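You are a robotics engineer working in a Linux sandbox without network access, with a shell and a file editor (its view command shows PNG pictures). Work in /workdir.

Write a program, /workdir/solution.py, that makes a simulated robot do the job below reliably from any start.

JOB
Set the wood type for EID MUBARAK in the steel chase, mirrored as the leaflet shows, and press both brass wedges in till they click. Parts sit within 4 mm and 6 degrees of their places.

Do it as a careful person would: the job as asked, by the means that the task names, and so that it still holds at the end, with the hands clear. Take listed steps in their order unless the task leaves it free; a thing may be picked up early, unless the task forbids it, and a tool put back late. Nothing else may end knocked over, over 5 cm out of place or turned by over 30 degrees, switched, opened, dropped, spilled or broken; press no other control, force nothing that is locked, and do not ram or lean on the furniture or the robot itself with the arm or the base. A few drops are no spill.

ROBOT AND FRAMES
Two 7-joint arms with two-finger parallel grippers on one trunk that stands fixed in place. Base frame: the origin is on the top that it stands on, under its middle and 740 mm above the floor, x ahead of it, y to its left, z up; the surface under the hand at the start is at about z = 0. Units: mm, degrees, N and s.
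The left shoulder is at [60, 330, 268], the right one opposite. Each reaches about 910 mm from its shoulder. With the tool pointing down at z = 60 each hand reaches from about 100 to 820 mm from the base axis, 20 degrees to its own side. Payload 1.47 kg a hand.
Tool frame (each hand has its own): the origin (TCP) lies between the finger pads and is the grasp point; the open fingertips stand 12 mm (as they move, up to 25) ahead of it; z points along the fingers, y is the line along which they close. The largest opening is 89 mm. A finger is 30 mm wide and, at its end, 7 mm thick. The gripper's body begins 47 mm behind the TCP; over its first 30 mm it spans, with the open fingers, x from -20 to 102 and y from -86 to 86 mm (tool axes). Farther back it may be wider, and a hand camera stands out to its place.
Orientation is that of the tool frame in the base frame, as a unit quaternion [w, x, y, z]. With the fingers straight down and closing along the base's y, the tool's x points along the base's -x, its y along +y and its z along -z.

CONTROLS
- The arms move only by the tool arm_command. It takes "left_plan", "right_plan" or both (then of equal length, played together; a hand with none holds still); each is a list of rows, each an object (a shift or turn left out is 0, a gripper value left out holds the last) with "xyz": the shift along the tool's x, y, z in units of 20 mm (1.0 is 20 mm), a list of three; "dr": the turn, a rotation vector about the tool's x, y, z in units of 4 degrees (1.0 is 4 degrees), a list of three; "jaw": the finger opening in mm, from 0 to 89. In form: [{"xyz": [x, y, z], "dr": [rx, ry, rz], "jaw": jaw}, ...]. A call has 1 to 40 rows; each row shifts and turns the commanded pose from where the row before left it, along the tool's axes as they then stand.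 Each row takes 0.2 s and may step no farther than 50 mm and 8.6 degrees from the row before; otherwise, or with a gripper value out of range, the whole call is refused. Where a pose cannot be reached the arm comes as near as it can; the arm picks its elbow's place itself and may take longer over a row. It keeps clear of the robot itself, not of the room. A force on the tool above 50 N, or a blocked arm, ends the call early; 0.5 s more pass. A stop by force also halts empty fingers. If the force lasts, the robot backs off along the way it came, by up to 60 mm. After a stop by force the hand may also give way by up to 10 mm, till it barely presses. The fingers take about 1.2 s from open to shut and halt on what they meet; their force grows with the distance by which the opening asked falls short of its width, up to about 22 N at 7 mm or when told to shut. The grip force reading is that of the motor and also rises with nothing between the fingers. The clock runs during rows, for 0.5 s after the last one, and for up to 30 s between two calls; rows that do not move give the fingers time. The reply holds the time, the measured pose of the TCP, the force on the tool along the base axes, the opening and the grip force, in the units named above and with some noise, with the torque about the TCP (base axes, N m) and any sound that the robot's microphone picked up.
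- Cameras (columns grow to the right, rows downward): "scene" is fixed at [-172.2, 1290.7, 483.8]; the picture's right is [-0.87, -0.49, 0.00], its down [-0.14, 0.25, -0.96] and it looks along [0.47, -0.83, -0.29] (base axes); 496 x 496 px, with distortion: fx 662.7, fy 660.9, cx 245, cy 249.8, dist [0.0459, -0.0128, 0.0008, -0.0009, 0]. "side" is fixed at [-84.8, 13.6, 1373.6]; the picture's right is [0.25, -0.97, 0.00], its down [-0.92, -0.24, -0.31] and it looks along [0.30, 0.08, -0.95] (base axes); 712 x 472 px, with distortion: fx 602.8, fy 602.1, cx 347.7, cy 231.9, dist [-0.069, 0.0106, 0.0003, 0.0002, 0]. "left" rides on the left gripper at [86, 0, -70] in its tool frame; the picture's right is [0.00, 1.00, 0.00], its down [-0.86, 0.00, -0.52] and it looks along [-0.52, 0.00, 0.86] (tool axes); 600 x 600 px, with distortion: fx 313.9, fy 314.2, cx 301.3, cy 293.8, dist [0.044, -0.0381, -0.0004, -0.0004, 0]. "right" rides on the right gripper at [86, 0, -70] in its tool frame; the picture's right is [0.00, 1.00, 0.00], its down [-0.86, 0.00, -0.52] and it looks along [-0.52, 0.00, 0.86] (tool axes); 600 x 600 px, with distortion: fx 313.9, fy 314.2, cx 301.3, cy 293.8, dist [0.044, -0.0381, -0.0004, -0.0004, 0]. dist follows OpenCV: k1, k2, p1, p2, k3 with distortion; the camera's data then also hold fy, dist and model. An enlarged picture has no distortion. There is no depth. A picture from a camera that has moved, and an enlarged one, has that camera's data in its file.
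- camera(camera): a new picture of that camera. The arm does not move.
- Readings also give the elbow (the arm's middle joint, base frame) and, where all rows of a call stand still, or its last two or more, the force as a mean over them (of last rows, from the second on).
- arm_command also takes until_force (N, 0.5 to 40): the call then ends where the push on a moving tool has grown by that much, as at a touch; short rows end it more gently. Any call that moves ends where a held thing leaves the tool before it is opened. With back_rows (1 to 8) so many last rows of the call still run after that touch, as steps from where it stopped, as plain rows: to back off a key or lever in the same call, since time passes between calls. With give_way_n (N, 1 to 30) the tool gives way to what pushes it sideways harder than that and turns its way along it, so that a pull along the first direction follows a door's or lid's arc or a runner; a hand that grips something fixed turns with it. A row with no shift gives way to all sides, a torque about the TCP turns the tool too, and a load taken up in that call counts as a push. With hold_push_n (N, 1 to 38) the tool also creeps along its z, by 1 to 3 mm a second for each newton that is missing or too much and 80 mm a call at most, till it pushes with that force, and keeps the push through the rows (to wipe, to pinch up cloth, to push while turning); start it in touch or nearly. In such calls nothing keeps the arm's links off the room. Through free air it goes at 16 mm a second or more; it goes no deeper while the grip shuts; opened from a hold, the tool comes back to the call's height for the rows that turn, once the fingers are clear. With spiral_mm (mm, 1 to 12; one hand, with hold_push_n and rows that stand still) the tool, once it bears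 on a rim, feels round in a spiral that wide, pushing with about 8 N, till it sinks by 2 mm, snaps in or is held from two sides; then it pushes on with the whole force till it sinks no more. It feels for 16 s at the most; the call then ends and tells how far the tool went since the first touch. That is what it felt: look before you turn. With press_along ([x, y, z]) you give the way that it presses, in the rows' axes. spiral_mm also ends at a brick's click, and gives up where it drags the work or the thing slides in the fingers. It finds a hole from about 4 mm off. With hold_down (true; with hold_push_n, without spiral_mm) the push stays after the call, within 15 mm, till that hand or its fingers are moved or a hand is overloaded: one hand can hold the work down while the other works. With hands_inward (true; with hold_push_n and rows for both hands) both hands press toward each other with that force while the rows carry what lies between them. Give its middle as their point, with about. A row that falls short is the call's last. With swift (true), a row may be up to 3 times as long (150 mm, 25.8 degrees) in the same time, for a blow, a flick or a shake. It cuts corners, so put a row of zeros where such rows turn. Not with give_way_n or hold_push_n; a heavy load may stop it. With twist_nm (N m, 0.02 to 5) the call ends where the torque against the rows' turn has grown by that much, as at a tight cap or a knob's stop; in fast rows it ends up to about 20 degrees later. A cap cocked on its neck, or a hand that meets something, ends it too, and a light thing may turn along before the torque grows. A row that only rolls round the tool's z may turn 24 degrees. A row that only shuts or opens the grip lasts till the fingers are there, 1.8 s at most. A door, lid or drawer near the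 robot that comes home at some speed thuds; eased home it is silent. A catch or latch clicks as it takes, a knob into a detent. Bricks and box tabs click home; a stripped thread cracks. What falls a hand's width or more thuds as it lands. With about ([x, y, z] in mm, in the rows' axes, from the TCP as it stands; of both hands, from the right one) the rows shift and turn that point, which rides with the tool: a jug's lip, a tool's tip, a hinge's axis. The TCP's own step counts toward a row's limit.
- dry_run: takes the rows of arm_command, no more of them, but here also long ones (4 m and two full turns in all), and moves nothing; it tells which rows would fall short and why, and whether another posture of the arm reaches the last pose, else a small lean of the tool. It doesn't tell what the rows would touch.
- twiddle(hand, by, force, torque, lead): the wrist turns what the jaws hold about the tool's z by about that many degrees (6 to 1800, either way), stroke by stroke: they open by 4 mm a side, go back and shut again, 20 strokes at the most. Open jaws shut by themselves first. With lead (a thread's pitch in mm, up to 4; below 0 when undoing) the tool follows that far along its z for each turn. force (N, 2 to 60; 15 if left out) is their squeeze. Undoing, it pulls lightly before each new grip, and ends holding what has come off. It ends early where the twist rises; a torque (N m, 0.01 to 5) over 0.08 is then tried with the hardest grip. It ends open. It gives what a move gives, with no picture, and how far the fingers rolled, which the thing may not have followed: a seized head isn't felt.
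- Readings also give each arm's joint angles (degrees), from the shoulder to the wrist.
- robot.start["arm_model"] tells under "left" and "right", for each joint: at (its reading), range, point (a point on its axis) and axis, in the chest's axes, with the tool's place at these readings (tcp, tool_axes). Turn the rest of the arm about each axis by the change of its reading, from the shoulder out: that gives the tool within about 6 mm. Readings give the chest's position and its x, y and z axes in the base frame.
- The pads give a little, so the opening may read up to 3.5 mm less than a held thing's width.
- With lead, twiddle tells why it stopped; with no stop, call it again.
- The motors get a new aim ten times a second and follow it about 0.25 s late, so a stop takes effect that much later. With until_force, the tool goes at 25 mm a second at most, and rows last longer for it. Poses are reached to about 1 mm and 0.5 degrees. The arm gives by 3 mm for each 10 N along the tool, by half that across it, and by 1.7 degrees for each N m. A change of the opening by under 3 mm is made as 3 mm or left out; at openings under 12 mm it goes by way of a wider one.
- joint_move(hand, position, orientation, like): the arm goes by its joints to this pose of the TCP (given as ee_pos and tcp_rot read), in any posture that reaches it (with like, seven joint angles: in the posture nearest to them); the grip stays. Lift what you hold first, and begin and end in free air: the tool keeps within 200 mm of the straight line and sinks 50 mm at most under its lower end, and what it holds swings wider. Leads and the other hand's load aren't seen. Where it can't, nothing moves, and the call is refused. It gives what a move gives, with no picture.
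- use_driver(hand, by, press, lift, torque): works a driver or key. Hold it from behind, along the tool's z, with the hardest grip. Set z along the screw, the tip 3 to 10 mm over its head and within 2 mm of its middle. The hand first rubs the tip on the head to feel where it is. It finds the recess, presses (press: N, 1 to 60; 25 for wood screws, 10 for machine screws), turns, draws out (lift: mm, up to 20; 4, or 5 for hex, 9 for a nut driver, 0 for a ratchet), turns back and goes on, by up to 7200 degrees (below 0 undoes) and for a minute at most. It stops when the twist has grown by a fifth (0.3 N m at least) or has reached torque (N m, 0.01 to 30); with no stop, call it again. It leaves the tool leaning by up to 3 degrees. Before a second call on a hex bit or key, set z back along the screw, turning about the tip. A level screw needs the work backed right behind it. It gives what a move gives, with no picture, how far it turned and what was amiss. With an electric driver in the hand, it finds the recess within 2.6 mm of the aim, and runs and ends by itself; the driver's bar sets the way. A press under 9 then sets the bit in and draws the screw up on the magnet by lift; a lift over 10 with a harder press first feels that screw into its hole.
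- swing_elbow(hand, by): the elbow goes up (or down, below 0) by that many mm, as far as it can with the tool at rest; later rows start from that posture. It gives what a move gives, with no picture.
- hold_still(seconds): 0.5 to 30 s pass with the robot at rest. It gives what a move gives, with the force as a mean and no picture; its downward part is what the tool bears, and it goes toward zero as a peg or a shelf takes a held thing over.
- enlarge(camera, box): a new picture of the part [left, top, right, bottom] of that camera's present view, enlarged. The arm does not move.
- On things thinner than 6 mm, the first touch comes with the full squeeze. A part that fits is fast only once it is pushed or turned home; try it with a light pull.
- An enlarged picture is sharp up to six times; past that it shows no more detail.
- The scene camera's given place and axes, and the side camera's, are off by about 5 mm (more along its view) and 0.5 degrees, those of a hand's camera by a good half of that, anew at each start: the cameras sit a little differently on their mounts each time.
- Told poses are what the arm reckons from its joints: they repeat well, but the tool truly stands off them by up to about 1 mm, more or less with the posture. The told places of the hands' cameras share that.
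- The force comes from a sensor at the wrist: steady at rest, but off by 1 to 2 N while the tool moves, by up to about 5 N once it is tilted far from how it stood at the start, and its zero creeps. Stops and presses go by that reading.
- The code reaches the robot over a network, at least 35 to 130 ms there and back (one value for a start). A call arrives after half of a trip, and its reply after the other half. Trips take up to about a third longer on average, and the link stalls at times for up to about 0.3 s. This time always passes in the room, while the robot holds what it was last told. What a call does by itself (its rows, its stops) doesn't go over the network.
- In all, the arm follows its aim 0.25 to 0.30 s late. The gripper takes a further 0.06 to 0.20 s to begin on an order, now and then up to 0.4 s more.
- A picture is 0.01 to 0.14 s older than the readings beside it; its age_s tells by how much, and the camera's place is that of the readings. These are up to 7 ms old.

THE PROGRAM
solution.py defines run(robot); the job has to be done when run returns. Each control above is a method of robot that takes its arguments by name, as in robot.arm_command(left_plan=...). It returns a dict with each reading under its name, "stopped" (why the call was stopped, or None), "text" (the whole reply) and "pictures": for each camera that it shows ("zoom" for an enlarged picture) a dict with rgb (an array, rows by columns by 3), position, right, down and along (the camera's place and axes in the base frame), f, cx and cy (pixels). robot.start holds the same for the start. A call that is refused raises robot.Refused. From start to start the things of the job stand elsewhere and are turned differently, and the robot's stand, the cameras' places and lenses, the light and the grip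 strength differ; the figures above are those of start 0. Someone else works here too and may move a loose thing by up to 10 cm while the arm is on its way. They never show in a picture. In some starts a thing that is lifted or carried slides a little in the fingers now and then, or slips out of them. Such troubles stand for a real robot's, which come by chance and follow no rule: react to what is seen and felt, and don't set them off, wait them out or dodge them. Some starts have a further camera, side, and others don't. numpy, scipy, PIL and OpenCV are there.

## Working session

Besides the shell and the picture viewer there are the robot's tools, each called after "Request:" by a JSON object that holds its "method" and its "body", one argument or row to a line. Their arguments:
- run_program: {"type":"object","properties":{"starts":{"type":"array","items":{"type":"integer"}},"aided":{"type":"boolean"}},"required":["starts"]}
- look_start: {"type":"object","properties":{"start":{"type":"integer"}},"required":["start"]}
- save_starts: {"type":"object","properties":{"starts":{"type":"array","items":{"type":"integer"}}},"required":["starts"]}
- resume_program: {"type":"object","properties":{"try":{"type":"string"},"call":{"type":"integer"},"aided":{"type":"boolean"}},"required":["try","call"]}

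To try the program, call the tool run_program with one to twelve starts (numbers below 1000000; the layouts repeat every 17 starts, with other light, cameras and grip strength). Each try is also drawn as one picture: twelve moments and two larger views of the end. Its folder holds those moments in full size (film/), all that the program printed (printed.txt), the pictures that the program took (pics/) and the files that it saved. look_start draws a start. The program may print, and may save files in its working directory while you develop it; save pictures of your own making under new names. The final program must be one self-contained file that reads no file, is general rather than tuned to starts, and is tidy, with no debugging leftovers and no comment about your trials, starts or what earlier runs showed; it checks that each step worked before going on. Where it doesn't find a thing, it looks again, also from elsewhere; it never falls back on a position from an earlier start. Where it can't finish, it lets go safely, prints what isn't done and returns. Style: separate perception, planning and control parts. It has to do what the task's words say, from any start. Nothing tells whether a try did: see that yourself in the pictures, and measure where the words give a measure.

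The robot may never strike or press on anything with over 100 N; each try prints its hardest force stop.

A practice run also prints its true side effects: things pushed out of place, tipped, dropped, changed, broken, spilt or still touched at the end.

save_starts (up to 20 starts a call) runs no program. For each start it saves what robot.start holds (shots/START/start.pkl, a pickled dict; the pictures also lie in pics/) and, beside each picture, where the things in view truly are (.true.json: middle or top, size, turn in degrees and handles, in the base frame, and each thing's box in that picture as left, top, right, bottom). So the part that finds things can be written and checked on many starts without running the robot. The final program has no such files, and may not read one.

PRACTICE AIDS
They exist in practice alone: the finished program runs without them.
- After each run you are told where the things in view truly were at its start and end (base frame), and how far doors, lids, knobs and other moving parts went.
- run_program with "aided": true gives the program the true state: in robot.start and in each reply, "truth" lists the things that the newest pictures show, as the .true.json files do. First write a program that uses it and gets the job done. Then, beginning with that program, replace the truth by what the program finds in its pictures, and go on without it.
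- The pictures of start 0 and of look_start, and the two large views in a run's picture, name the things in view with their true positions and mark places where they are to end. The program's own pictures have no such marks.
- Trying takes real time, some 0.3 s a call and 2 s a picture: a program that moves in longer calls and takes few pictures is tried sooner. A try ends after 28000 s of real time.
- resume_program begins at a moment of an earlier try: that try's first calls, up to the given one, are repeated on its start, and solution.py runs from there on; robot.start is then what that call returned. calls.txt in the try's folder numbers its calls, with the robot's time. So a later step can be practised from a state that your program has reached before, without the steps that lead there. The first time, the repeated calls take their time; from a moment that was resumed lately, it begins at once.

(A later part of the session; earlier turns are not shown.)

View /workdir/pics/sideA.png

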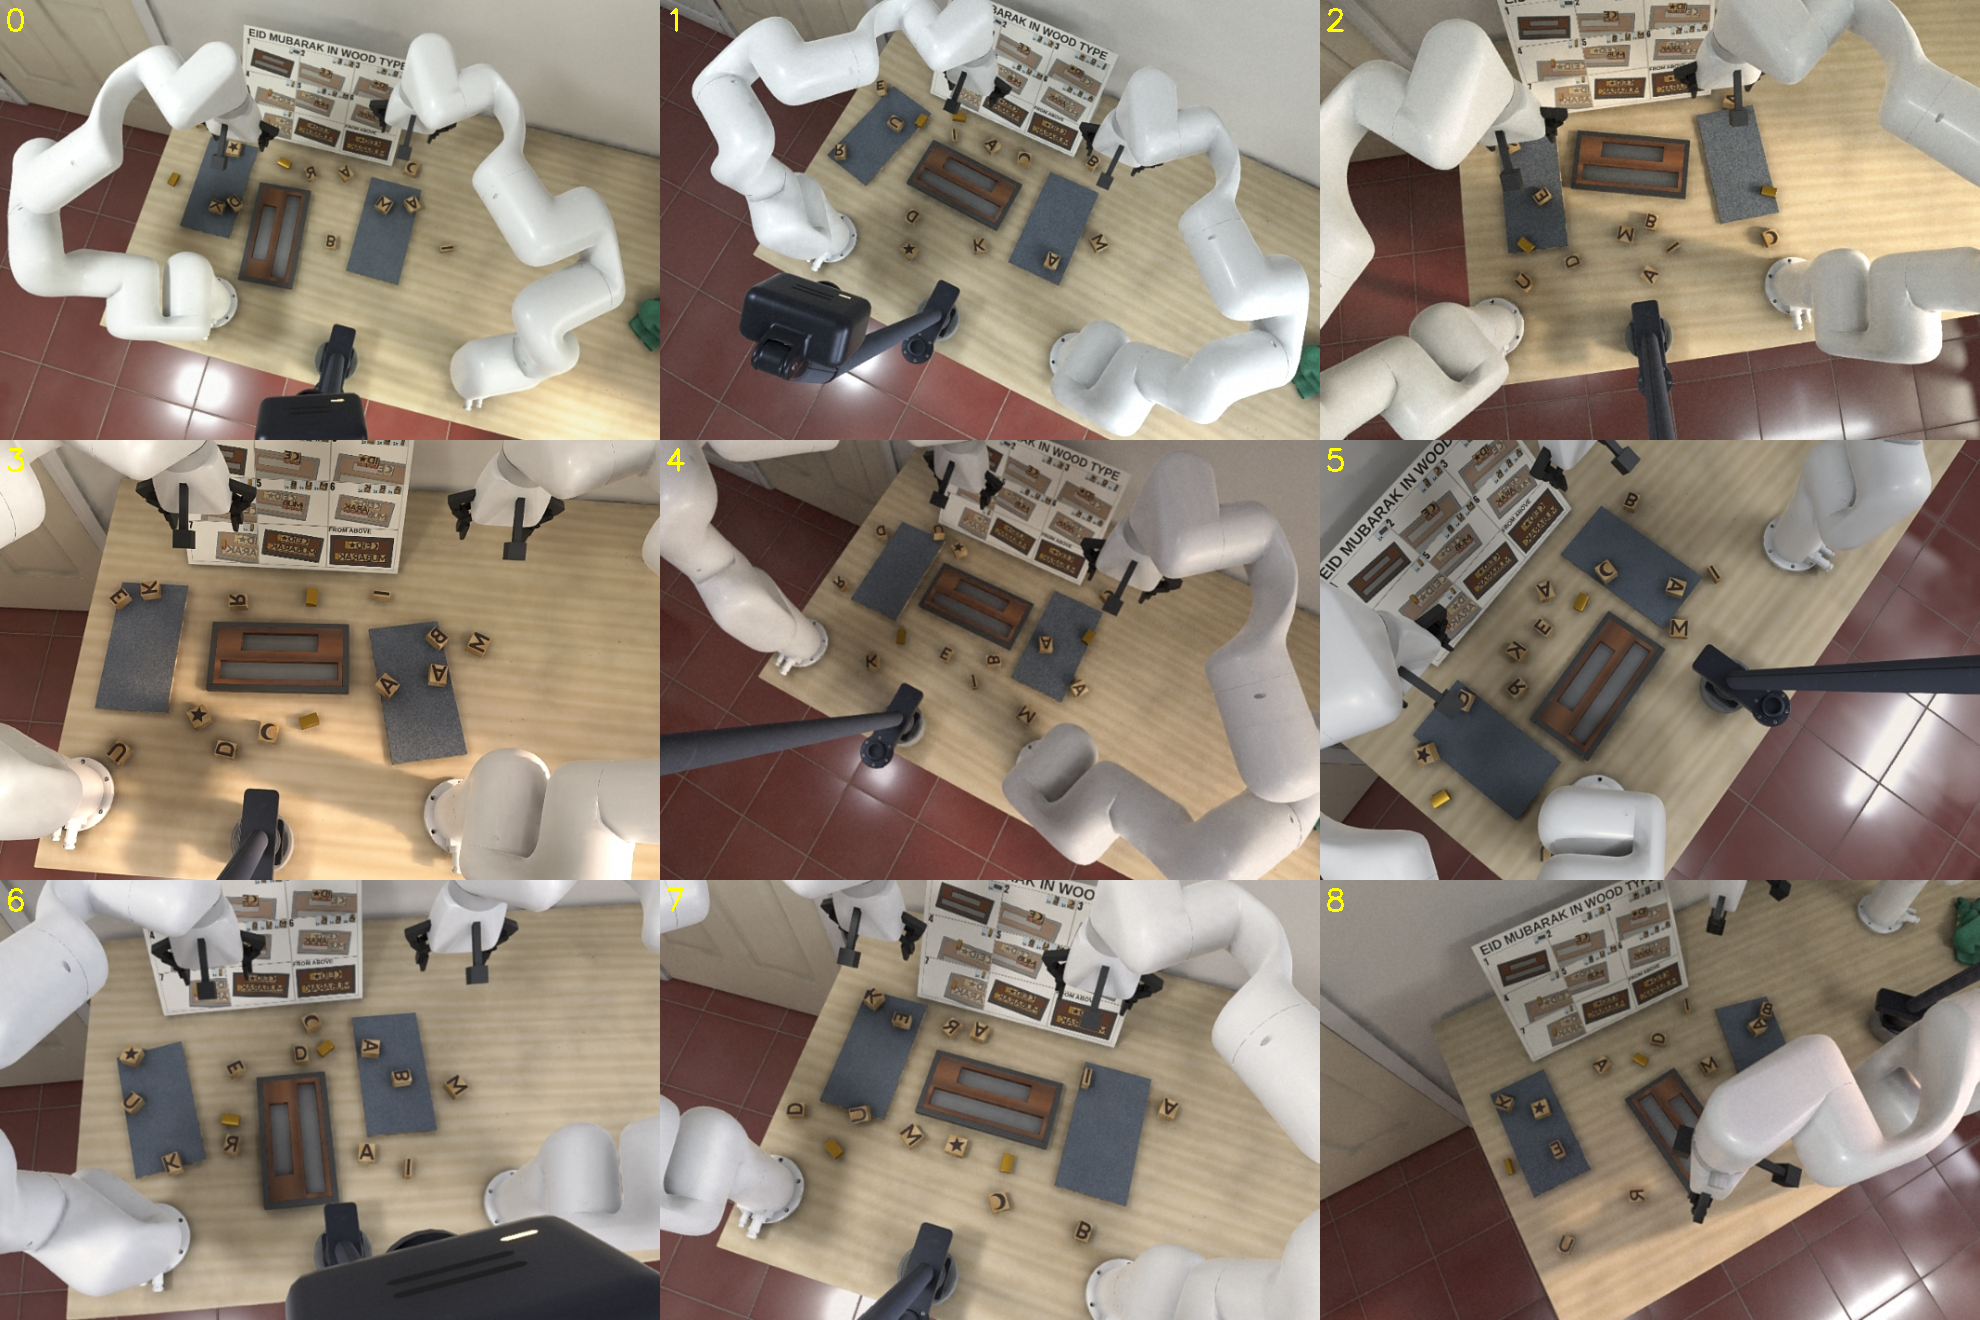

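View /workdir/pics/sideB.png

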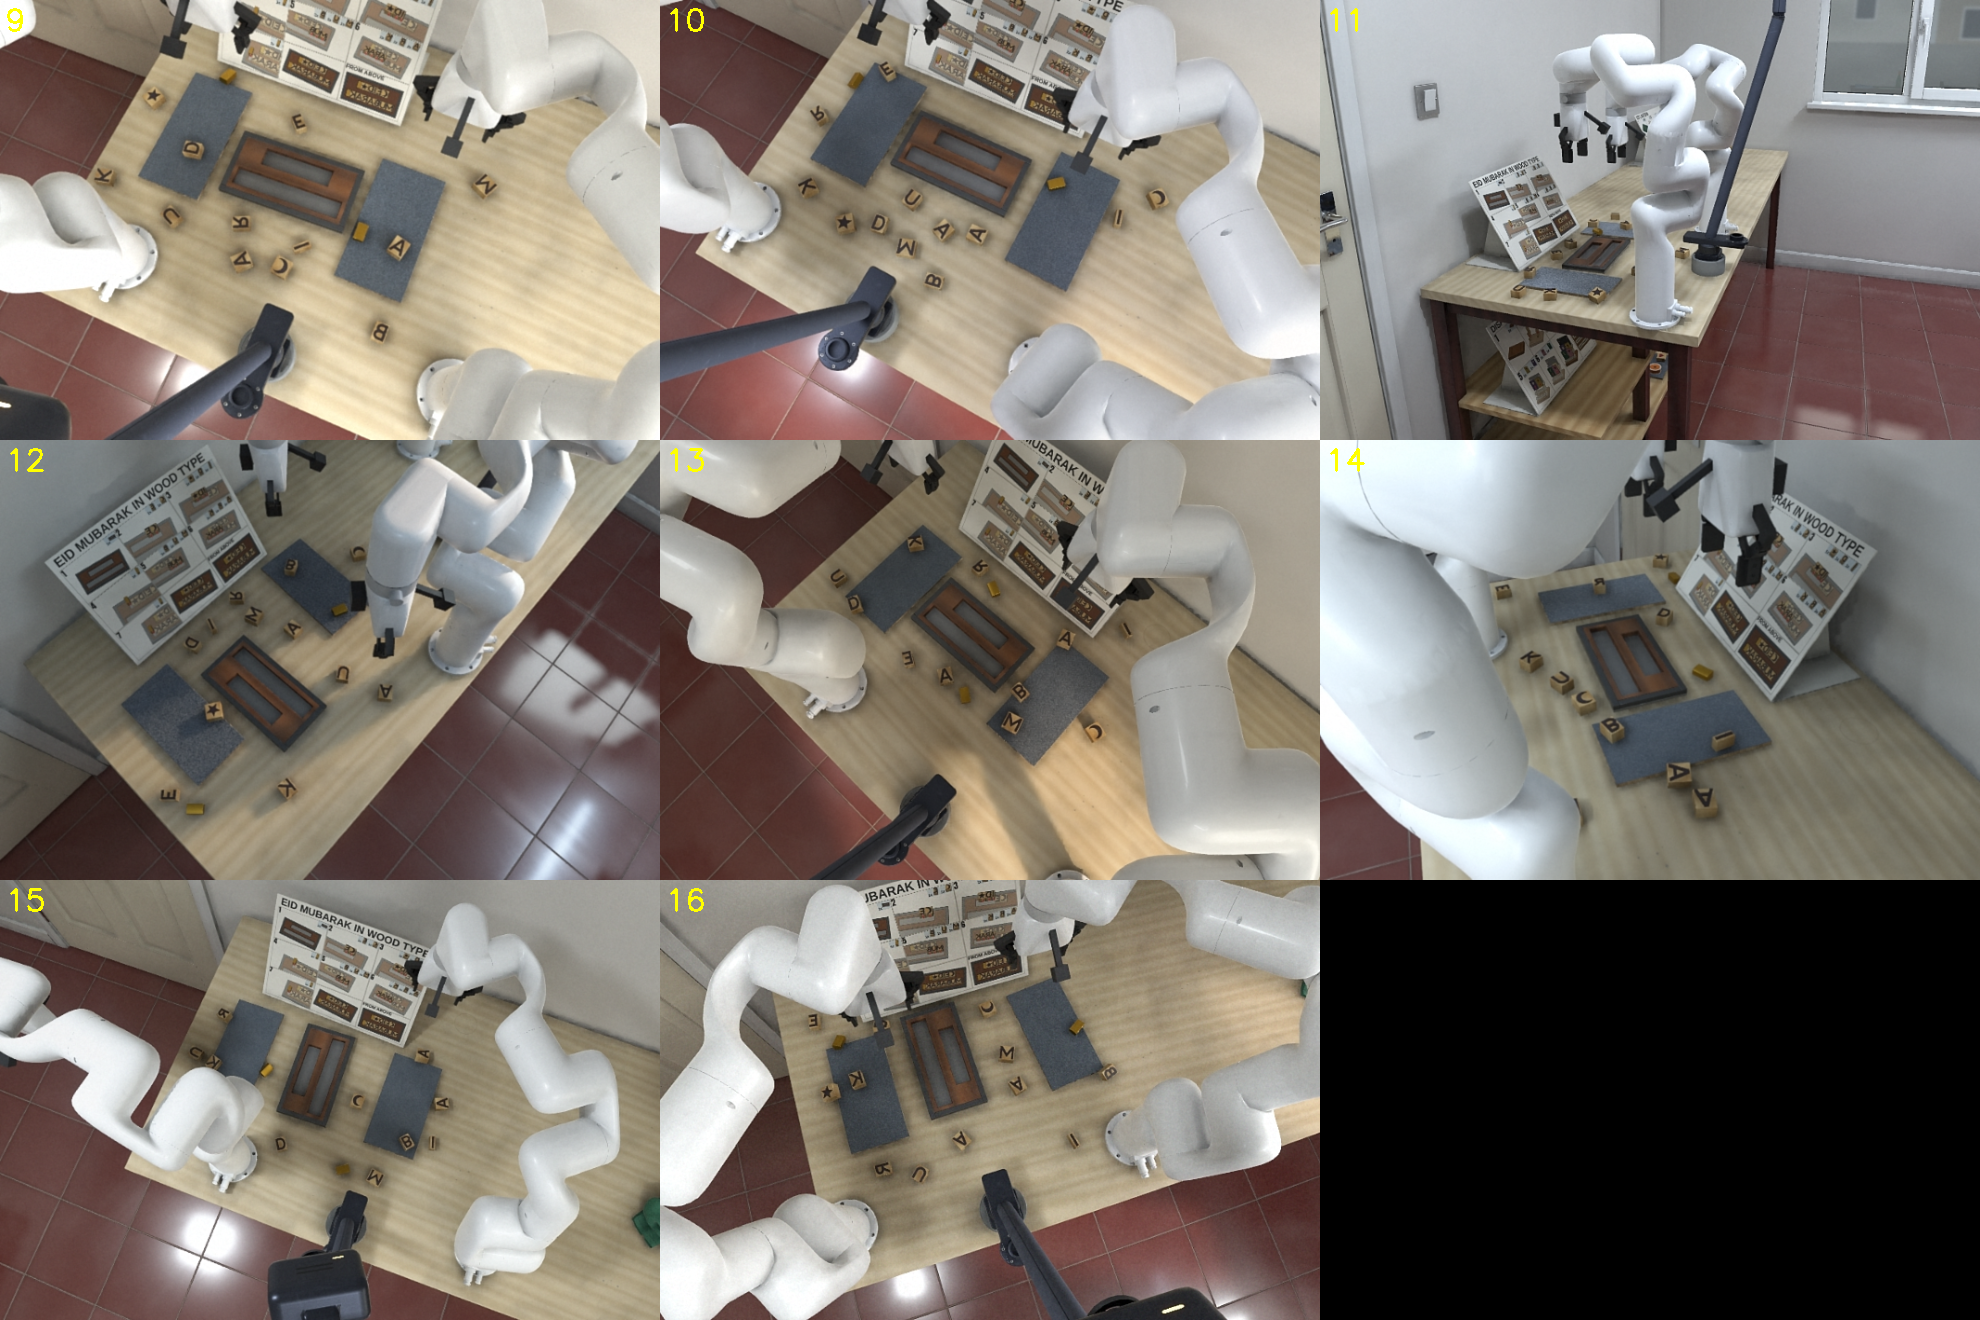

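```bash
cd /workdir; cat > solution.py <<'E'
import numpy as np, cv2
def save(name, p):
    cv2.imwrite(name+'.png', cv2.cvtColor(p['rgb'], cv2.COLOR_RGB2BGR))
    print(name, {k:(v.shape if k=='rgb' else v) for k,v in p.items()})
def run(robot):
    print([a for a in dir(robot) if not a.startswith('_')])
    print(robot.start.get('truth'))
    for i,(cam,box) in enumerate([('side',[190,0,440,150]),('side',[200,20,300,100]),('side',[280,20,380,100]),('side',[360,20,440,100]),('side',[200,80,320,150]),('side',[310,80,440,150]),('side',[210,180,390,290])]):
        r=robot.enlarge(camera=cam, box=box)
        save(f'z{i}', r['pictures']['zoom'])
        print(r['text'])
E
```

```text
(no output)
```

Request:
{"method": "run_program", "body": {
  "starts": [3],
  "aided": true
}}

```text
start 3: the program ran to its end; ended at 1 s after 7 calls; force stops 0; side effects: none; picture: runs/002_start3/film.png
truly, at the start (base frame, mm): steel type chase middle [330.0, 1.0, 8.0], turned -88.0 degrees; crescent type block middle [185.0, 8.0, 12.0], turned 84.0 degrees; letter e type block middle [429.0, 318.0, 20.0], turned 48.0 degrees; letter i type block middle [468.0, -187.0, 12.0], turned 176.0 degrees; letter d type block middle [150.0, 79.0, 12.0], turned 171.0 degrees; star type block middle [207.0, 133.0, 12.0], turned 124.0 degrees; letter m type block middle [376.0, -372.0, 12.0], turned -25.0 degrees; letter u type block middle [135.0, 266.0, 12.0], turned 58.0 degrees; letter b type block middle [380.0, -293.0, 20.0], turned -42.0 degrees; letter a type block middle [281.0, -199.0, 20.0], turned -38.0 degrees; letter r type block middle [439.0, 89.0, 12.0], turned -173.0 degrees; letter a type block middle [306.0, -292.0, 20.0], turned 84.0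 degrees; letter k type block middle [452.0, 262.0, 20.0], turned -167.0 degrees; brass wedge middle [212.0, -62.0, 8.0], turned 21.0 degrees; brass wedge middle [459.0, -53.0, 8.0], turned -93.0 degrees; type leaflet middle [619.0, -10.0, 133.0], turned -90.0 degrees
truly, at the end (base frame, mm): steel type chase middle [330.0, 1.0, 8.0], turned -88.0 degrees; crescent type block middle [185.0, 8.0, 12.0], turned 84.0 degrees; letter e type block middle [429.0, 318.0, 20.0], turned 48.0 degrees; letter i type block middle [468.0, -187.0, 12.0], turned 176.0 degrees; letter d type block middle [150.0, 79.0, 12.0], turned 171.0 degrees; star type block middle [207.0, 133.0, 12.0], turned 124.0 degrees; letter m type block middle [376.0, -372.0, 12.0], turned -25.0 degrees; letter u type block middle [135.0, 266.0, 12.0], turned 58.0 degrees; letter b type block middle [380.0, -293.0, 20.0], turned -42.0 degrees; letter a type block middle [281.0, -199.0, 20.0], turned -38.0 degrees; letter r type block middle [439.0, 89.0, 12.0], turned -173.0 degrees; letter a type block middle [306.0, -292.0, 20.0], turned 84.0 degrees; letter k type block middle [452.0, 262.0, 20.0], turned -167.0 degrees; brass wedge middle [212.0, -62.0, 8.0], turned 21.0 degrees; brass wedge middle [459.0, -53.0, 8.0], turned -93.0 degrees; type leaflet middle [619.0, -10.0, 133.0], turned -90.0 degrees
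0, -62.0, 8.0], 'size': [15.0, 34.0, 21.0], 'yaw': 21.0, 'tilt': 90, 'foot_top_z': [0.0, 15.0]}, {'name': 'brass wedge', 'centre': [459.0, -53.0, 8.0], 'size': [15.0, 34.0, 21.0], 'yaw': -93.0, 'tilt': 90, 'foot_top_z': [0.0, 15.0]}, {'name': 'type leaflet', 'centre': [619.0, -10.0, 133.0], 'size': [420.0, 193.0, 265.0], 'yaw': -90.0, 'tilt': 0, 'foot_top_z': [0.0, 265.0]}]
z0 {'position': array([-50.2, -99. , 980.4]), 'right': array([ 0.0546, -0.9985,  0.    ]), 'down': array([-0.9309, -0.0509, -0.3617]), 'along': array([ 0.3611,  0.0197, -0.9323]), 'f': 1692.4, 'cx': 449.6, 'cy': 683.6, 'age_s': 0.103, 'rgb': (475, 712, 3)}
2.81 times; it has an f, cx and cy of its own
z1 {'position': array([-50.2, -99. , 980.4]), 'right': array([ 0.0546, -0.9985,  0.    ]), 'down': array([-0.9309, -0.0509, -0.3617]), 'along': array([ 0.3611,  0.0197, -0.9323]), 'f': 3471.3, 'cx': 924.8, 'cy': 1237.9, 'age_s': 0.127, 'rgb': (475, 712, 3)}
5.76 times; it has an f, cx and cy of its own
z2 {'position': array([-50.2, -99. , 980.4]), 'right': array([ 0.0546, -0.9985,  0.    ]), 'down': array([-0.9309, -0.0509, -0.3617]), 'along': array([ 0.3611,  0.0197, -0.9323]), 'f': 3503.9, 'cx': 460.0, 'cy': 1245.0, 'age_s': 0.064, 'rgb': (475, 712, 3)}
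5.81 times; it has an f, cx and cy of its own
z3 {'position': array([-50.2, -99. , 980.4]), 'right': array([ 0.0546, -0.9985,  0.    ]), 'down': array([-0.9309, -0.0509, -0.3617]), 'along': array([ 0.3611,  0.0197, -0.9323]), 'f': 3496.6, 'cx': 49.6, 'cy': 1243.4, 'age_s': 0.078, 'rgb': (475, 712, 3)}
5.80 times; it has an f, cx and cy of its own
z4 {'position': array([-50.2, -99. , 980.4]), 'right': array([ 0.0546, -0.9985,  0.    ]), 'down': array([-0.9309, -0.0509, -0.3617]), 'along': array([ 0.3611,  0.0197, -0.9323]), 'f': 3538.4, 'cx': 874.5, 'cy': 928.5, 'age_s': 0.101, 'rgb': (475, 712, 3)}
5.87 times; it has an f, cx and cy of its own
z5 {'position': array([-50.2, -99. , 980.4]), 'right': array([ 0.0546, -0.9985,  0.    ]), 'down': array([-0.9309, -0.0509, -0.3617]), 'along': array([ 0.3611,  0.0197, -0.9323]), 'f': 3282.3, 'cx': 206.4, 'cy': 877.3, 'age_s': 0.105, 'rgb': (475, 712, 3)}
5.45 times; it has an f, cx and cy of its own
z6 {'position': array([-50.2, -99. , 980.4]), 'right': array([ 0.0546, -0.9985,  0.    ]), 'down': array([-0.9309, -0.0509, -0.3617]), 'along': array([ 0.3611,  0.0197, -0.9323]), 'f': 2375.0, 'cx': 545.0, 'cy': 225.0, 'age_s': 0.119, 'rgb': (475, 712, 3)}
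3.94 times; it has an f, cx and cy of its own
```

Request:
{"method": "look_start", "body": {
  "start": 3
}}

```text
t: 0.0
left_ee_pos: [449.6, 107.8, 266.7]
left_tcp_rot: [0.0, 0.0, 1.0, 0.0]
left_contact_force: [0.0, 0.0, 0.0]
left_torque: [0.0, 0.0, 0.0]
left_opening: 88.7
left_gripper_force: 0.1
left_joint angles: [27.4, -5.3, 2.3, 116.4, 0.2, 68.9, -150.4]
left_elbow: [81.1, 316.8, 564.7]
right_ee_pos: [472.5, -341.6, 241.5]
right_tcp_rot: [-0.001, -0.001, 1.0, -0.001]
right_contact_force: [0.0, 0.0, 0.0]
right_torque: [0.0, 0.0, 0.0]
right_opening: 88.7
right_gripper_force: 0.1
right_joint angles: [77.1, -35.0, -66.0, 124.7, -33.0, 74.1, -154.3]
right_elbow: [73.1, -487.1, 520.0]
chest position: [0.2, 0.0, 268.1]
chest axes: [[1.0, 0.0004, 0.0], [-0.0004, 1.0, 0.0], [0.0, 0.0, 1.0]]
pictures: runs/003_start3/pics/000_scene.png, runs/003_start3/pics/000_right.png, runs/003_start3/pics/000_left.png, runs/003_start3/pics/000_side.png
```

```bash
cd /workdir; ls -R runs/002_start3 | head -50; cat runs/002_start3/calls.txt; head -c 600 runs/002_start3/printed.txt; python3 -c "
import cv2,numpy as np
ims=[cv2.imread(f'runs/002_start3/z{i}.png') for i in range(1,7)]
cv2.imwrite('pics/a.png',np.vstack([np.hstack(ims[:2]),np.hstack(ims[2:4]),np.hstack(ims[4:6])]))
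"
```

```text
runs/002_start3:
calls.txt
film
film.png
pics
printed.txt
solution.py
z0.png
z1.png
z2.png
z3.png
z4.png
z5.png
z6.png

runs/002_start3/film:
00_0s.png
01_0s.png
02_0s.png
03_0s.png
04_0s.png
05_0s.png
06_1s.png
07_1s.png
08_1s.png
09_1s.png
10_1s.png
11_1s.png

runs/002_start3/pics:
000_left.json
000_left.png
000_right.json
000_right.png
000_scene.json
000_scene.png
000_side.json
000_side.png
001_zoom.json
001_zoom.png
002_zoom.json
002_zoom.png
003_zoom.json
003_zoom.png
004_zoom.json
004_zoom.png
005_zoom.json
005_zoom.png
006_zoom.json
006_zoom.png
1 0.1 s enlarge
2 0.1 s enlarge
3 0.2 s enlarge
4 0.3 s enlarge
5 0.4 s enlarge
6 0.5 s enlarge
7 0.5 s enlarge
['Refused', 'start']
[{'name': 'steel type chase', 'centre': [330.0, 1.0, 8.0], 'size': [260.0, 136.0, 15.0], 'yaw': -88.0, 'tilt': 0, 'foot_top_z': [0.0, 15.0]}, {'name': 'crescent type block', 'centre': [185.0, 8.0, 12.0], 'size': [31.0, 34.0, 23.0], 'yaw': 84.0, 'tilt': 0, 'foot_top_z': [0.0, 23.0]}, {'name': 'letter e type block', 'centre': [429.0, 318.0, 20.0], 'size': [22.0, 34.0, 23.0], 'yaw': 48.0, 'tilt': 0, 'foot_top_z': [8.0, 31.0]}, {'name': 'letter i type block', 'centre': [468.0, -187.0, 12.0], 'size': [13.0, 34.0, 23.0], 'yaw': 176.0, 'tilt': 0, 'foot_top_z': [0.0, 23.0]}, {'nam
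```

View /workdir/pics/a.png

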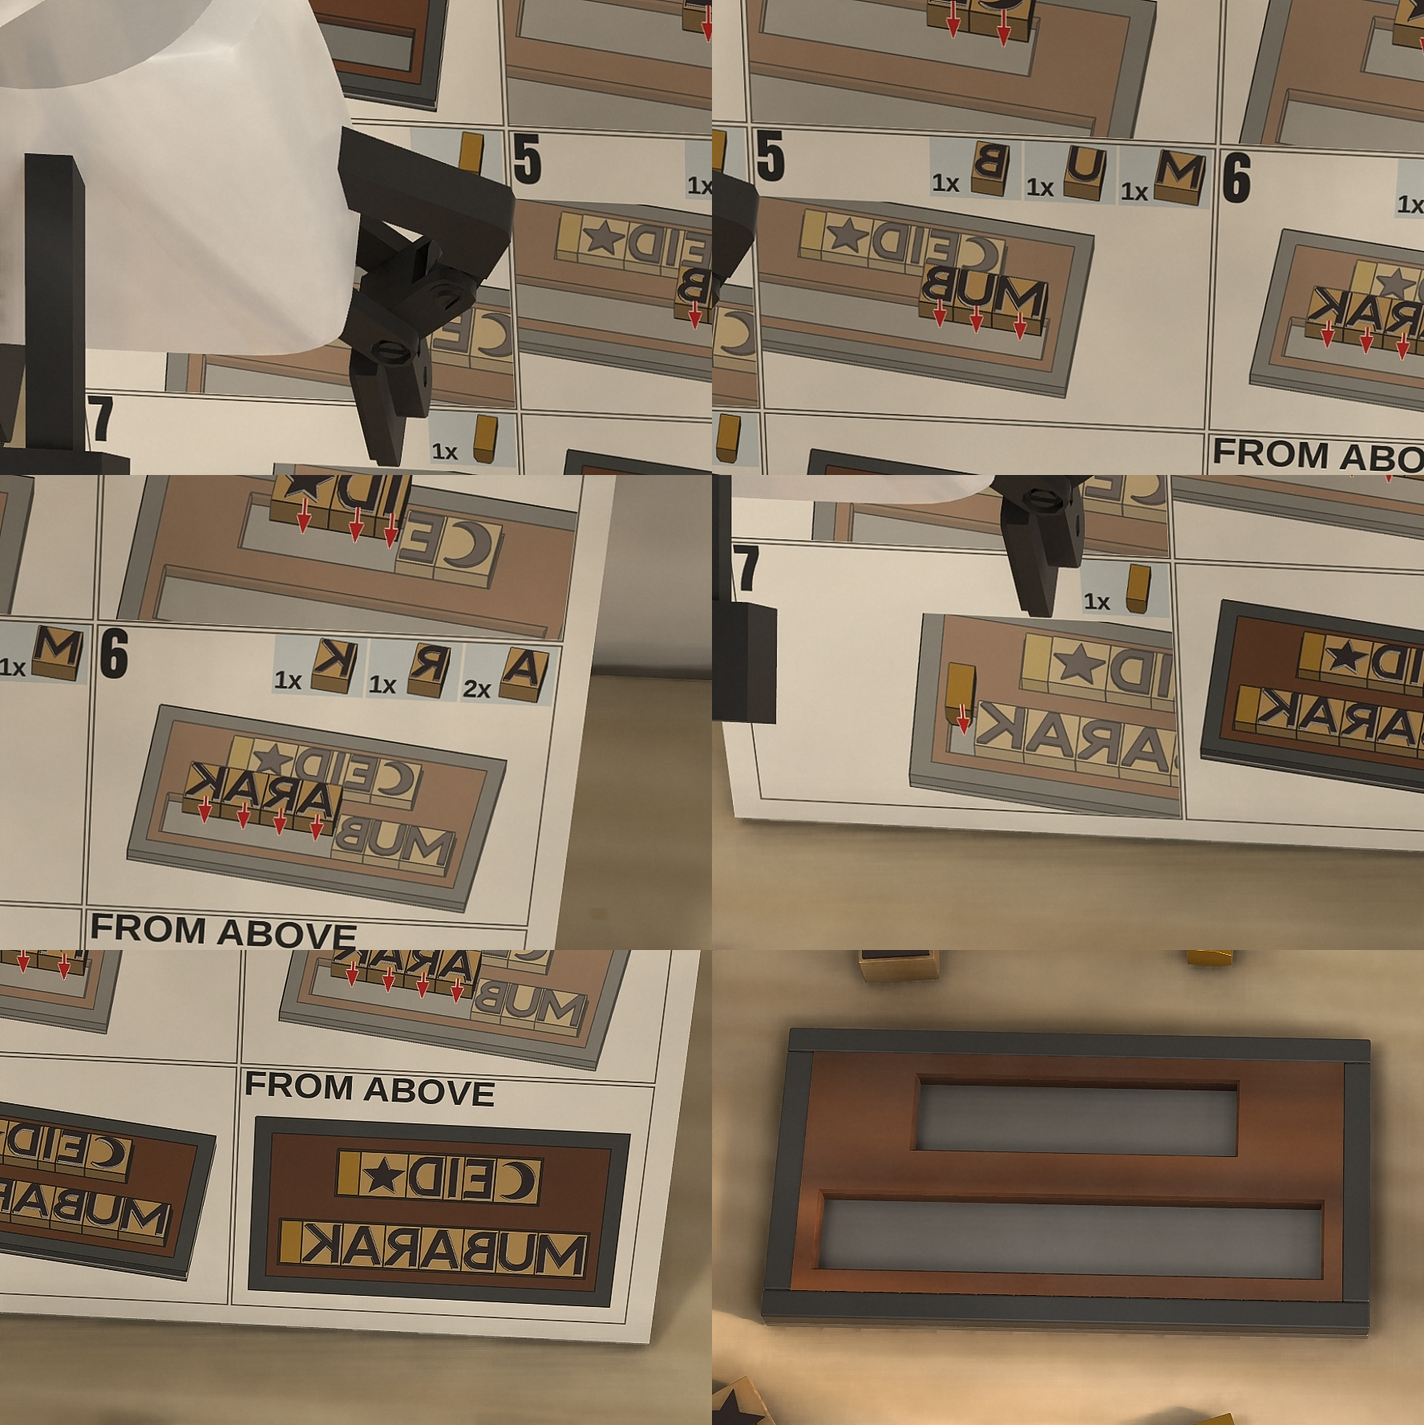

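View /workdir/runs/002_start3/film.png

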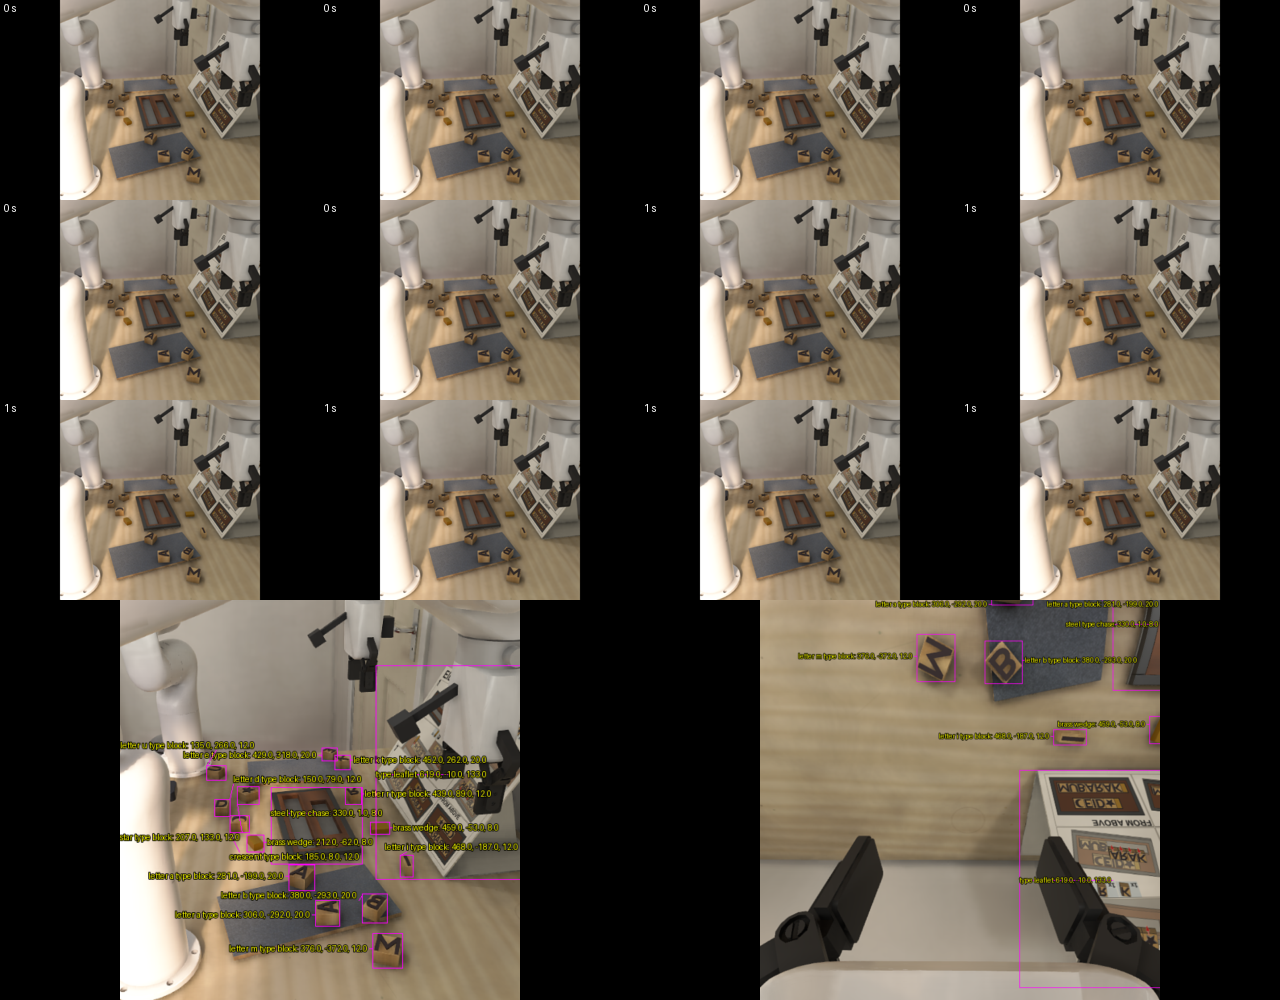

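```bash
cd /workdir; mkdir -p dev; cat > dev/base.py <<'E'
import numpy as np, cv2, json, time, pickle
from scipy.spatial.transform import Rotation as Rot
def q2R(q): return Rot.from_quat([q[1],q[2],q[3],q[0]]).as_matrix()
def R2q(R):
    q=Rot.from_matrix(R).as_quat(); return [float(q[3]),float(q[0]),float(q[1]),float(q[2])]
DOWN=np.diag([-1.,1,-1])
def Rz(a): return Rot.from_euler('z',a,degrees=True).as_matrix()
def Ry(a): return Rot.from_euler('y',a,degrees=True).as_matrix()
def Rx(a): return Rot.from_euler('x',a,degrees=True).as_matrix()
def tool(yaw,pitch=0): return Rz(yaw)@DOWN@Ry(pitch)
class Bot:
    def __init__(s,robot):
        s.r=robot; s.last=robot.start; s.n=0
    def pose(s,h): return np.array(s.last[h+'_ee_pos']), q2R(s.last[h+'_tcp_rot'])
    def rows(s,h,p,R,step=45,jaw=None):
        p0,R0=s.pose(h); p=np.array(p,float)
        rv=Rot.from_matrix(R0.T@R).as_rotvec(degrees=True)
        n=int(max(1,np.ceil(np.linalg.norm(p-p0)/step),np.ceil(np.linalg.norm(rv)/8)))
        out=[]
        for i in range(n):
            Ri=R0@Rot.from_rotvec(rv*i/n,degrees=True).as_matrix()
            row={'xyz':list(Ri.T@(p-p0)/n/20),'dr':list(rv/n/4)}
            if jaw is not None: row['jaw']=jaw
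            out.append(row)
        return out
    def go(s,h,p,R,step=45,jaw=None,hold=0,**kw):
        t=time.time()
        s.last=s.r.arm_command(**{h+'_plan':s.rows(h,p,R,step,jaw)+[{'xyz':[0,0,0]}]*hold},**kw)
        pp,RR=s.pose(h)
        print('go',h,np.round(p,1),'->',pp,'rot err',np.round(Rot.from_matrix(R.T@RR).as_rotvec(degrees=True),2),'F',s.last[h+'_contact_force'],'open',s.last[h+'_opening'],s.last[h+'_gripper_force'],s.last['stopped'],list(s.last['pictures']),s.last[h+'_joint angles'],'real %.1f'%(time.time()-t))
        return s.last
    def save(s,name,p):
        cv2.imwrite(name+'.png', cv2.cvtColor(p['rgb'], cv2.COLOR_RGB2BGR))
        pickle.dump(p,open(name+'.pkl','wb'))
    def zoom(s,name,cam,P,half):
        c=s.r.camera(camera=cam)['pictures'][cam]
        d=np.array(P)-c['position']; z=d@c['along']
        u=c['cx']+c['f']*(d@c['right'])/z; v=c['cy']+c['f']*(d@c['down'])/z; k=half*c['f']/z
        r=s.r.enlarge(camera=cam,box=[int(u-k),int(v-k),int(u+k),int(v+k)])
        s.save(name,r['pictures']['zoom']); s.save(name+'_full',c)
        return r
E
cat > dev/t1.py <<'E'
def run(robot):
    b=Bot(robot)
    T={t['name']+str(i):t for i,t in enumerate(robot.start['truth'])}
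    w=[t for t in robot.start['truth'] if t['name']=='brass wedge']
    h='left'
    r=b.go(h,[300,100,250],tool(0))
    print(r['text'])
    P=np.array(w[0]['centre'])
    b.go('right',[350,-400,300],tool(0))
    for i,yaw in enumerate([21,-24,-69,-114,-159]):
        R=tool(yaw)
        b.go(h,P+[0,0,80],R)
        b.zoom(f'w{i}',h,P,30)
    P=np.array([330,1,15.])
    b.go(h,P+[60,0,150],tool(0))
    b.zoom('c0',h,P,140)
    b.zoom('c1',h,P+[0,90,0],60)
    b.zoom('c2',h,P+[0,-90,0],60)
    b.zoom('s0','scene',P+[60,0,200],150)
    b.zoom('s1','scene',[212,-62,8],40)
    r=robot.dry_run(left_plan=[{'xyz':[-30,0,0]},{'dr':[0,0,45]}])
    print(r)
E
cat dev/base.py dev/t1.py > solution.py
```

```text
(no output)
```

Request:
{"method": "run_program", "body": {
  "starts": [3],
  "aided": true
}}

```text
start 3: the program crashed; ended at 17 s after 20 calls; force stops 0; side effects: none; picture: runs/004_start3/film.png
truly, at the start (base frame, mm): steel type chase middle [330.0, 1.0, 8.0], turned -88.0 degrees; crescent type block middle [185.0, 8.0, 12.0], turned 84.0 degrees; letter e type block middle [429.0, 318.0, 20.0], turned 48.0 degrees; letter i type block middle [468.0, -187.0, 12.0], turned 176.0 degrees; letter d type block middle [150.0, 79.0, 12.0], turned 171.0 degrees; star type block middle [207.0, 133.0, 12.0], turned 124.0 degrees; letter m type block middle [376.0, -372.0, 12.0], turned -25.0 degrees; letter u type block middle [135.0, 266.0, 12.0], turned 58.0 degrees; letter b type block middle [380.0, -293.0, 20.0], turned -42.0 degrees; letter a type block middle [281.0, -199.0, 20.0], turned -38.0 degrees; letter r type block middle [439.0, 89.0, 12.0], turned -173.0 degrees; letter a type block middle [306.0, -292.0, 20.0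], turned 84.0 degrees; letter k type block middle [452.0, 262.0, 20.0], turned -167.0 degrees; brass wedge middle [212.0, -62.0, 8.0], turned 21.0 degrees; brass wedge middle [459.0, -53.0, 8.0], turned -93.0 degrees; type leaflet middle [619.0, -10.0, 133.0], turned -90.0 degrees
truly, at the end (base frame, mm): steel type chase middle [330.0, 1.0, 8.0], turned -88.0 degrees; crescent type block middle [185.0, 8.0, 12.0], turned 84.0 degrees; letter e type block middle [429.0, 318.0, 20.0], turned 48.0 degrees; letter i type block middle [468.0, -187.0, 12.0], turned 176.0 degrees; letter d type block middle [150.0, 79.0, 12.0], turned 171.0 degrees; star type block middle [207.0, 133.0, 12.0], turned 124.0 degrees; letter m type block middle [376.0, -372.0, 12.0], turned -25.0 degrees; letter u type block middle [135.0, 266.0, 12.0], turned 58.0 degrees; letter b type block middle [380.0, -293.0, 20.0], turned -42.0 degrees; letter a type block middle [281.0, -199.0, 20.0], turned -38.0 degrees; letter r type block middle [439.0, 89.0, 12.0], turned -173.0 degrees; letter a type block middle [306.0, -292.0, 20.0], turned 84.0 degrees; letter k type block middle [452.0, 262.0, 20.0], turned -167.0 degrees; brass wedge middle [212.0, -62.0, 8.0], turned 21.0 degrees; brass wedge middle [459.0, -53.0, 8.0], turned -93.0 degrees; type leaflet middle [619.0, -10.0, 133.0], turned -90.0 degrees
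pper_force: 0.2
left_joint angles: [33.4, -28.4, 9.0, 139.7, 4.5, 68.4, -140.3]
left_elbow: [-22.9, 374.9, 550.1]
right_ee_pos: [472.4, -341.5, 241.5]
right_tcp_rot: [-0.001, -0.001, 1.0, -0.001]
right_contact_force: [0.2, -0.1, 0.1]
right_torque: [0.0, 0.03, -0.01]
right_opening: 88.7
right_gripper_force: 0.1
right_joint angles: [77.2, -34.9, -66.0, 124.7, -33.0, 74.1, -154.3]
right_elbow: [73.1, -487.1, 520.0]
left joints allow a turn about the tool's z of: [40.0, -360.0]
chest position: [0.2, 0.0, 268.1]
chest axes: [[1.0, 0.0001, 0.0], [-0.0001, 1.0, 0.0], [0.0, 0.0, 1.0]]
go right [ 350 -400  300] -> [ 350.1 -400.2  299.7] rot err [ 0.11 -0.23  0.  ] F [0.3, 0.1, -0.3] open 88.7 0.1 None [] [52.9, -56.7, -42.1, 134.3, -34.3, 93.3, -155.9] real 1.5
go left [212. -62.  88.] -> [211.6 -63.2  87.9] rot err [-0.11 -0.02 -0.09] F [0.2, -0.1, 0.0] open 88.7 0.1 None [] [38.5, 4.8, 30.3, 137.7, -3.8, 38.3, -87.1] real 1.8
go left [212. -62.  88.] -> [212.7 -61.3  87.6] rot err [0.14 0.09 0.13] F [-0.2, 0.0, 0.1] open 88.7 0.0 None [] [35.5, 4.6, 33.1, 138.1, -3.9, 38.0, -132.6] real 1.2
go left [212. -62.  88.] -> [210.4 -61.9  88.7] rot err [-0.13 -0.19  0.32] F [-0.1, -0.1, -0.1] open 88.7 0.1 None [] [22.4, 5.3, 46.5, 138.3, -6.4, 38.0, -175.5] real 1.5
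go left [212. -62.  88.] -> [212.1 -61.4  88.1] rot err [ 0.03  0.16 -0.43] F [0.1, 0.0, 0.2] open 88.7 0.0 None [] [-12.9, 74.8, 95.7, 131.4, -74.8, 84.2, -175.1] real 2.4
go left [212. -62.  88.] -> [213.1 -61.7  88.1] rot err [-2.000e-02  1.200e-01 -4.291e+01] F [-0.1, -0.3, 0.2] open 88.7 0.0 None [] [-10.5, 90.7, 100.9, 130.7, -83.3, 98.8, -175.4] real 1.4
go left [390.   1. 165.] -> [390.3   1.4 163.9] rot err [ 0.   -0.11 -0.23] F [-0.4, -0.1, 0.2] open 88.7 0.1 None [] [-26.9, 80.7, 106.4, 117.3, -74.0, 99.9, -86.7] real 2.7
Traceback (most recent call last):
  File "solution.py", line 57, in run
    b.zoom('c0',h,P,140)
    ~~~~~~^^^^^^^^^^^^^^
  File "solution.py", line 39, in zoom
    r=s.r.enlarge(camera=cam,box=[int(u-k),int(v-k),int(u+k),int(v+k)])
Refused: -69 is not a number from 0 to 600
```

```bash
cd /workdir; head -30 runs/004_start3/printed.txt; cat > dev/mont.py <<'E'
import sys,cv2,numpy as np
out=sys.argv[1]; n=int(sys.argv[2]); sz=int(sys.argv[3])
ims=[]
for f in sys.argv[4:]:
    im=cv2.imread(f); k=sz/max(im.shape[:2]); im=cv2.resize(im,None,fx=k,fy=k,interpolation=cv2.INTER_AREA if k<1 else cv2.INTER_CUBIC)
    c=np.zeros((sz,sz,3),np.uint8); c[:im.shape[0],:im.shape[1]]=im[:sz,:sz]
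    cv2.putText(c,f.split('/')[-1][:-4],(3,14),0,0.5,(0,255,255),1); ims.append(c)
while len(ims)%n: ims.append(ims[0]*0)
cv2.imwrite(out,np.vstack([np.hstack(ims[i:i+n]) for i in range(0,len(ims),n)]))
E
python3 dev/mont.py pics/a.png 3 500 runs/004_start3/w?.png runs/004_start3/w0_full.png
```

```text
go left [300 100 250] -> [299.6 100.2 249.7] rot err [ 0.   -0.11 -0.11] F [0.1, -0.1, 0.4] open 88.7 0.2 None [] [33.4, -28.4, 9.0, 139.7, 4.5, 68.4, -140.3] real 1.7
t: 1.6
left_ee_pos: [299.6, 100.2, 249.7]
left_tcp_rot: [0.001, -0.001, 1.0, 0.0]
left_contact_force: [0.1, -0.1, 0.4]
left_torque: [0.02, 0.03, 0.0]
left_opening: 88.7
left_gripper_force: 0.2
left_joint angles: [33.4, -28.4, 9.0, 139.7, 4.5, 68.4, -140.3]
left_elbow: [-22.9, 374.9, 550.1]
right_ee_pos: [472.4, -341.5, 241.5]
right_tcp_rot: [-0.001, -0.001, 1.0, -0.001]
right_contact_force: [0.2, -0.1, 0.1]
right_torque: [0.0, 0.03, -0.01]
right_opening: 88.7
right_gripper_force: 0.1
right_joint angles: [77.2, -34.9, -66.0, 124.7, -33.0, 74.1, -154.3]
right_elbow: [73.1, -487.1, 520.0]
left joints allow a turn about the tool's z of: [40.0, -360.0]
chest position: [0.2, 0.0, 268.1]
chest axes: [[1.0, 0.0001, 0.0], [-0.0001, 1.0, 0.0], [0.0, 0.0, 1.0]]
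go right [ 350 -400  300] -> [ 350.1 -400.2  299.7] rot err [ 0.11 -0.23  0.  ] F [0.3, 0.1, -0.3] open 88.7 0.1 None [] [52.9, -56.7, -42.1, 134.3, -34.3, 93.3, -155.9] real 1.5
go left [212. -62.  88.] -> [211.6 -63.2  87.9] rot err [-0.11 -0.02 -0.09] F [0.2, -0.1, 0.0] open 88.7 0.1 None [] [38.5, 4.8, 30.3, 137.7, -3.8, 38.3, -87.1] real 1.8
go left [212. -62.  88.] -> [212.7 -61.3  87.6] rot err [0.14 0.09 0.13] F [-0.2, 0.0, 0.1] open 88.7 0.0 None [] [35.5, 4.6, 33.1, 138.1, -3.9, 38.0, -132.6] real 1.2
go left [212. -62.  88.] -> [210.4 -61.9  88.7] rot err [-0.13 -0.19  0.32] F [-0.1, -0.1, -0.1] open 88.7 0.1 None [] [22.4, 5.3, 46.5, 138.3, -6.4, 38.0, -175.5] real 1.5
go left [212. -62.  88.] -> [212.1 -61.4  88.1] rot err [ 0.03  0.16 -0.43] F [0.1, 0.0, 0.2] open 88.7 0.0 None [] [-12.9, 74.8, 95.7, 131.4, -74.8, 84.2, -175.1] real 2.4
go left [212. -62.  88.] -> [213.1 -61.7  88.1] rot err [-2.000e-02  1.200e-01 -4.291e+01] F [-0.1, -0.3, 0.2] open 88.7 0.0 None [] [-10.5, 90.7, 100.9, 130.7, -83.3, 98.8, -175.4] real 1.4
go left [390.   1. 165.] -> [390.3   1.4 163.9] rot err [ 0.   -0.11 -0.23] F [-0.4, -0.1, 0.2] open 88.7 0.1 None [] [-26.9, 80.7, 106.4, 117.3, -74.0, 99.9, -86.7] real 2.7
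Traceback (most recent call last):
```

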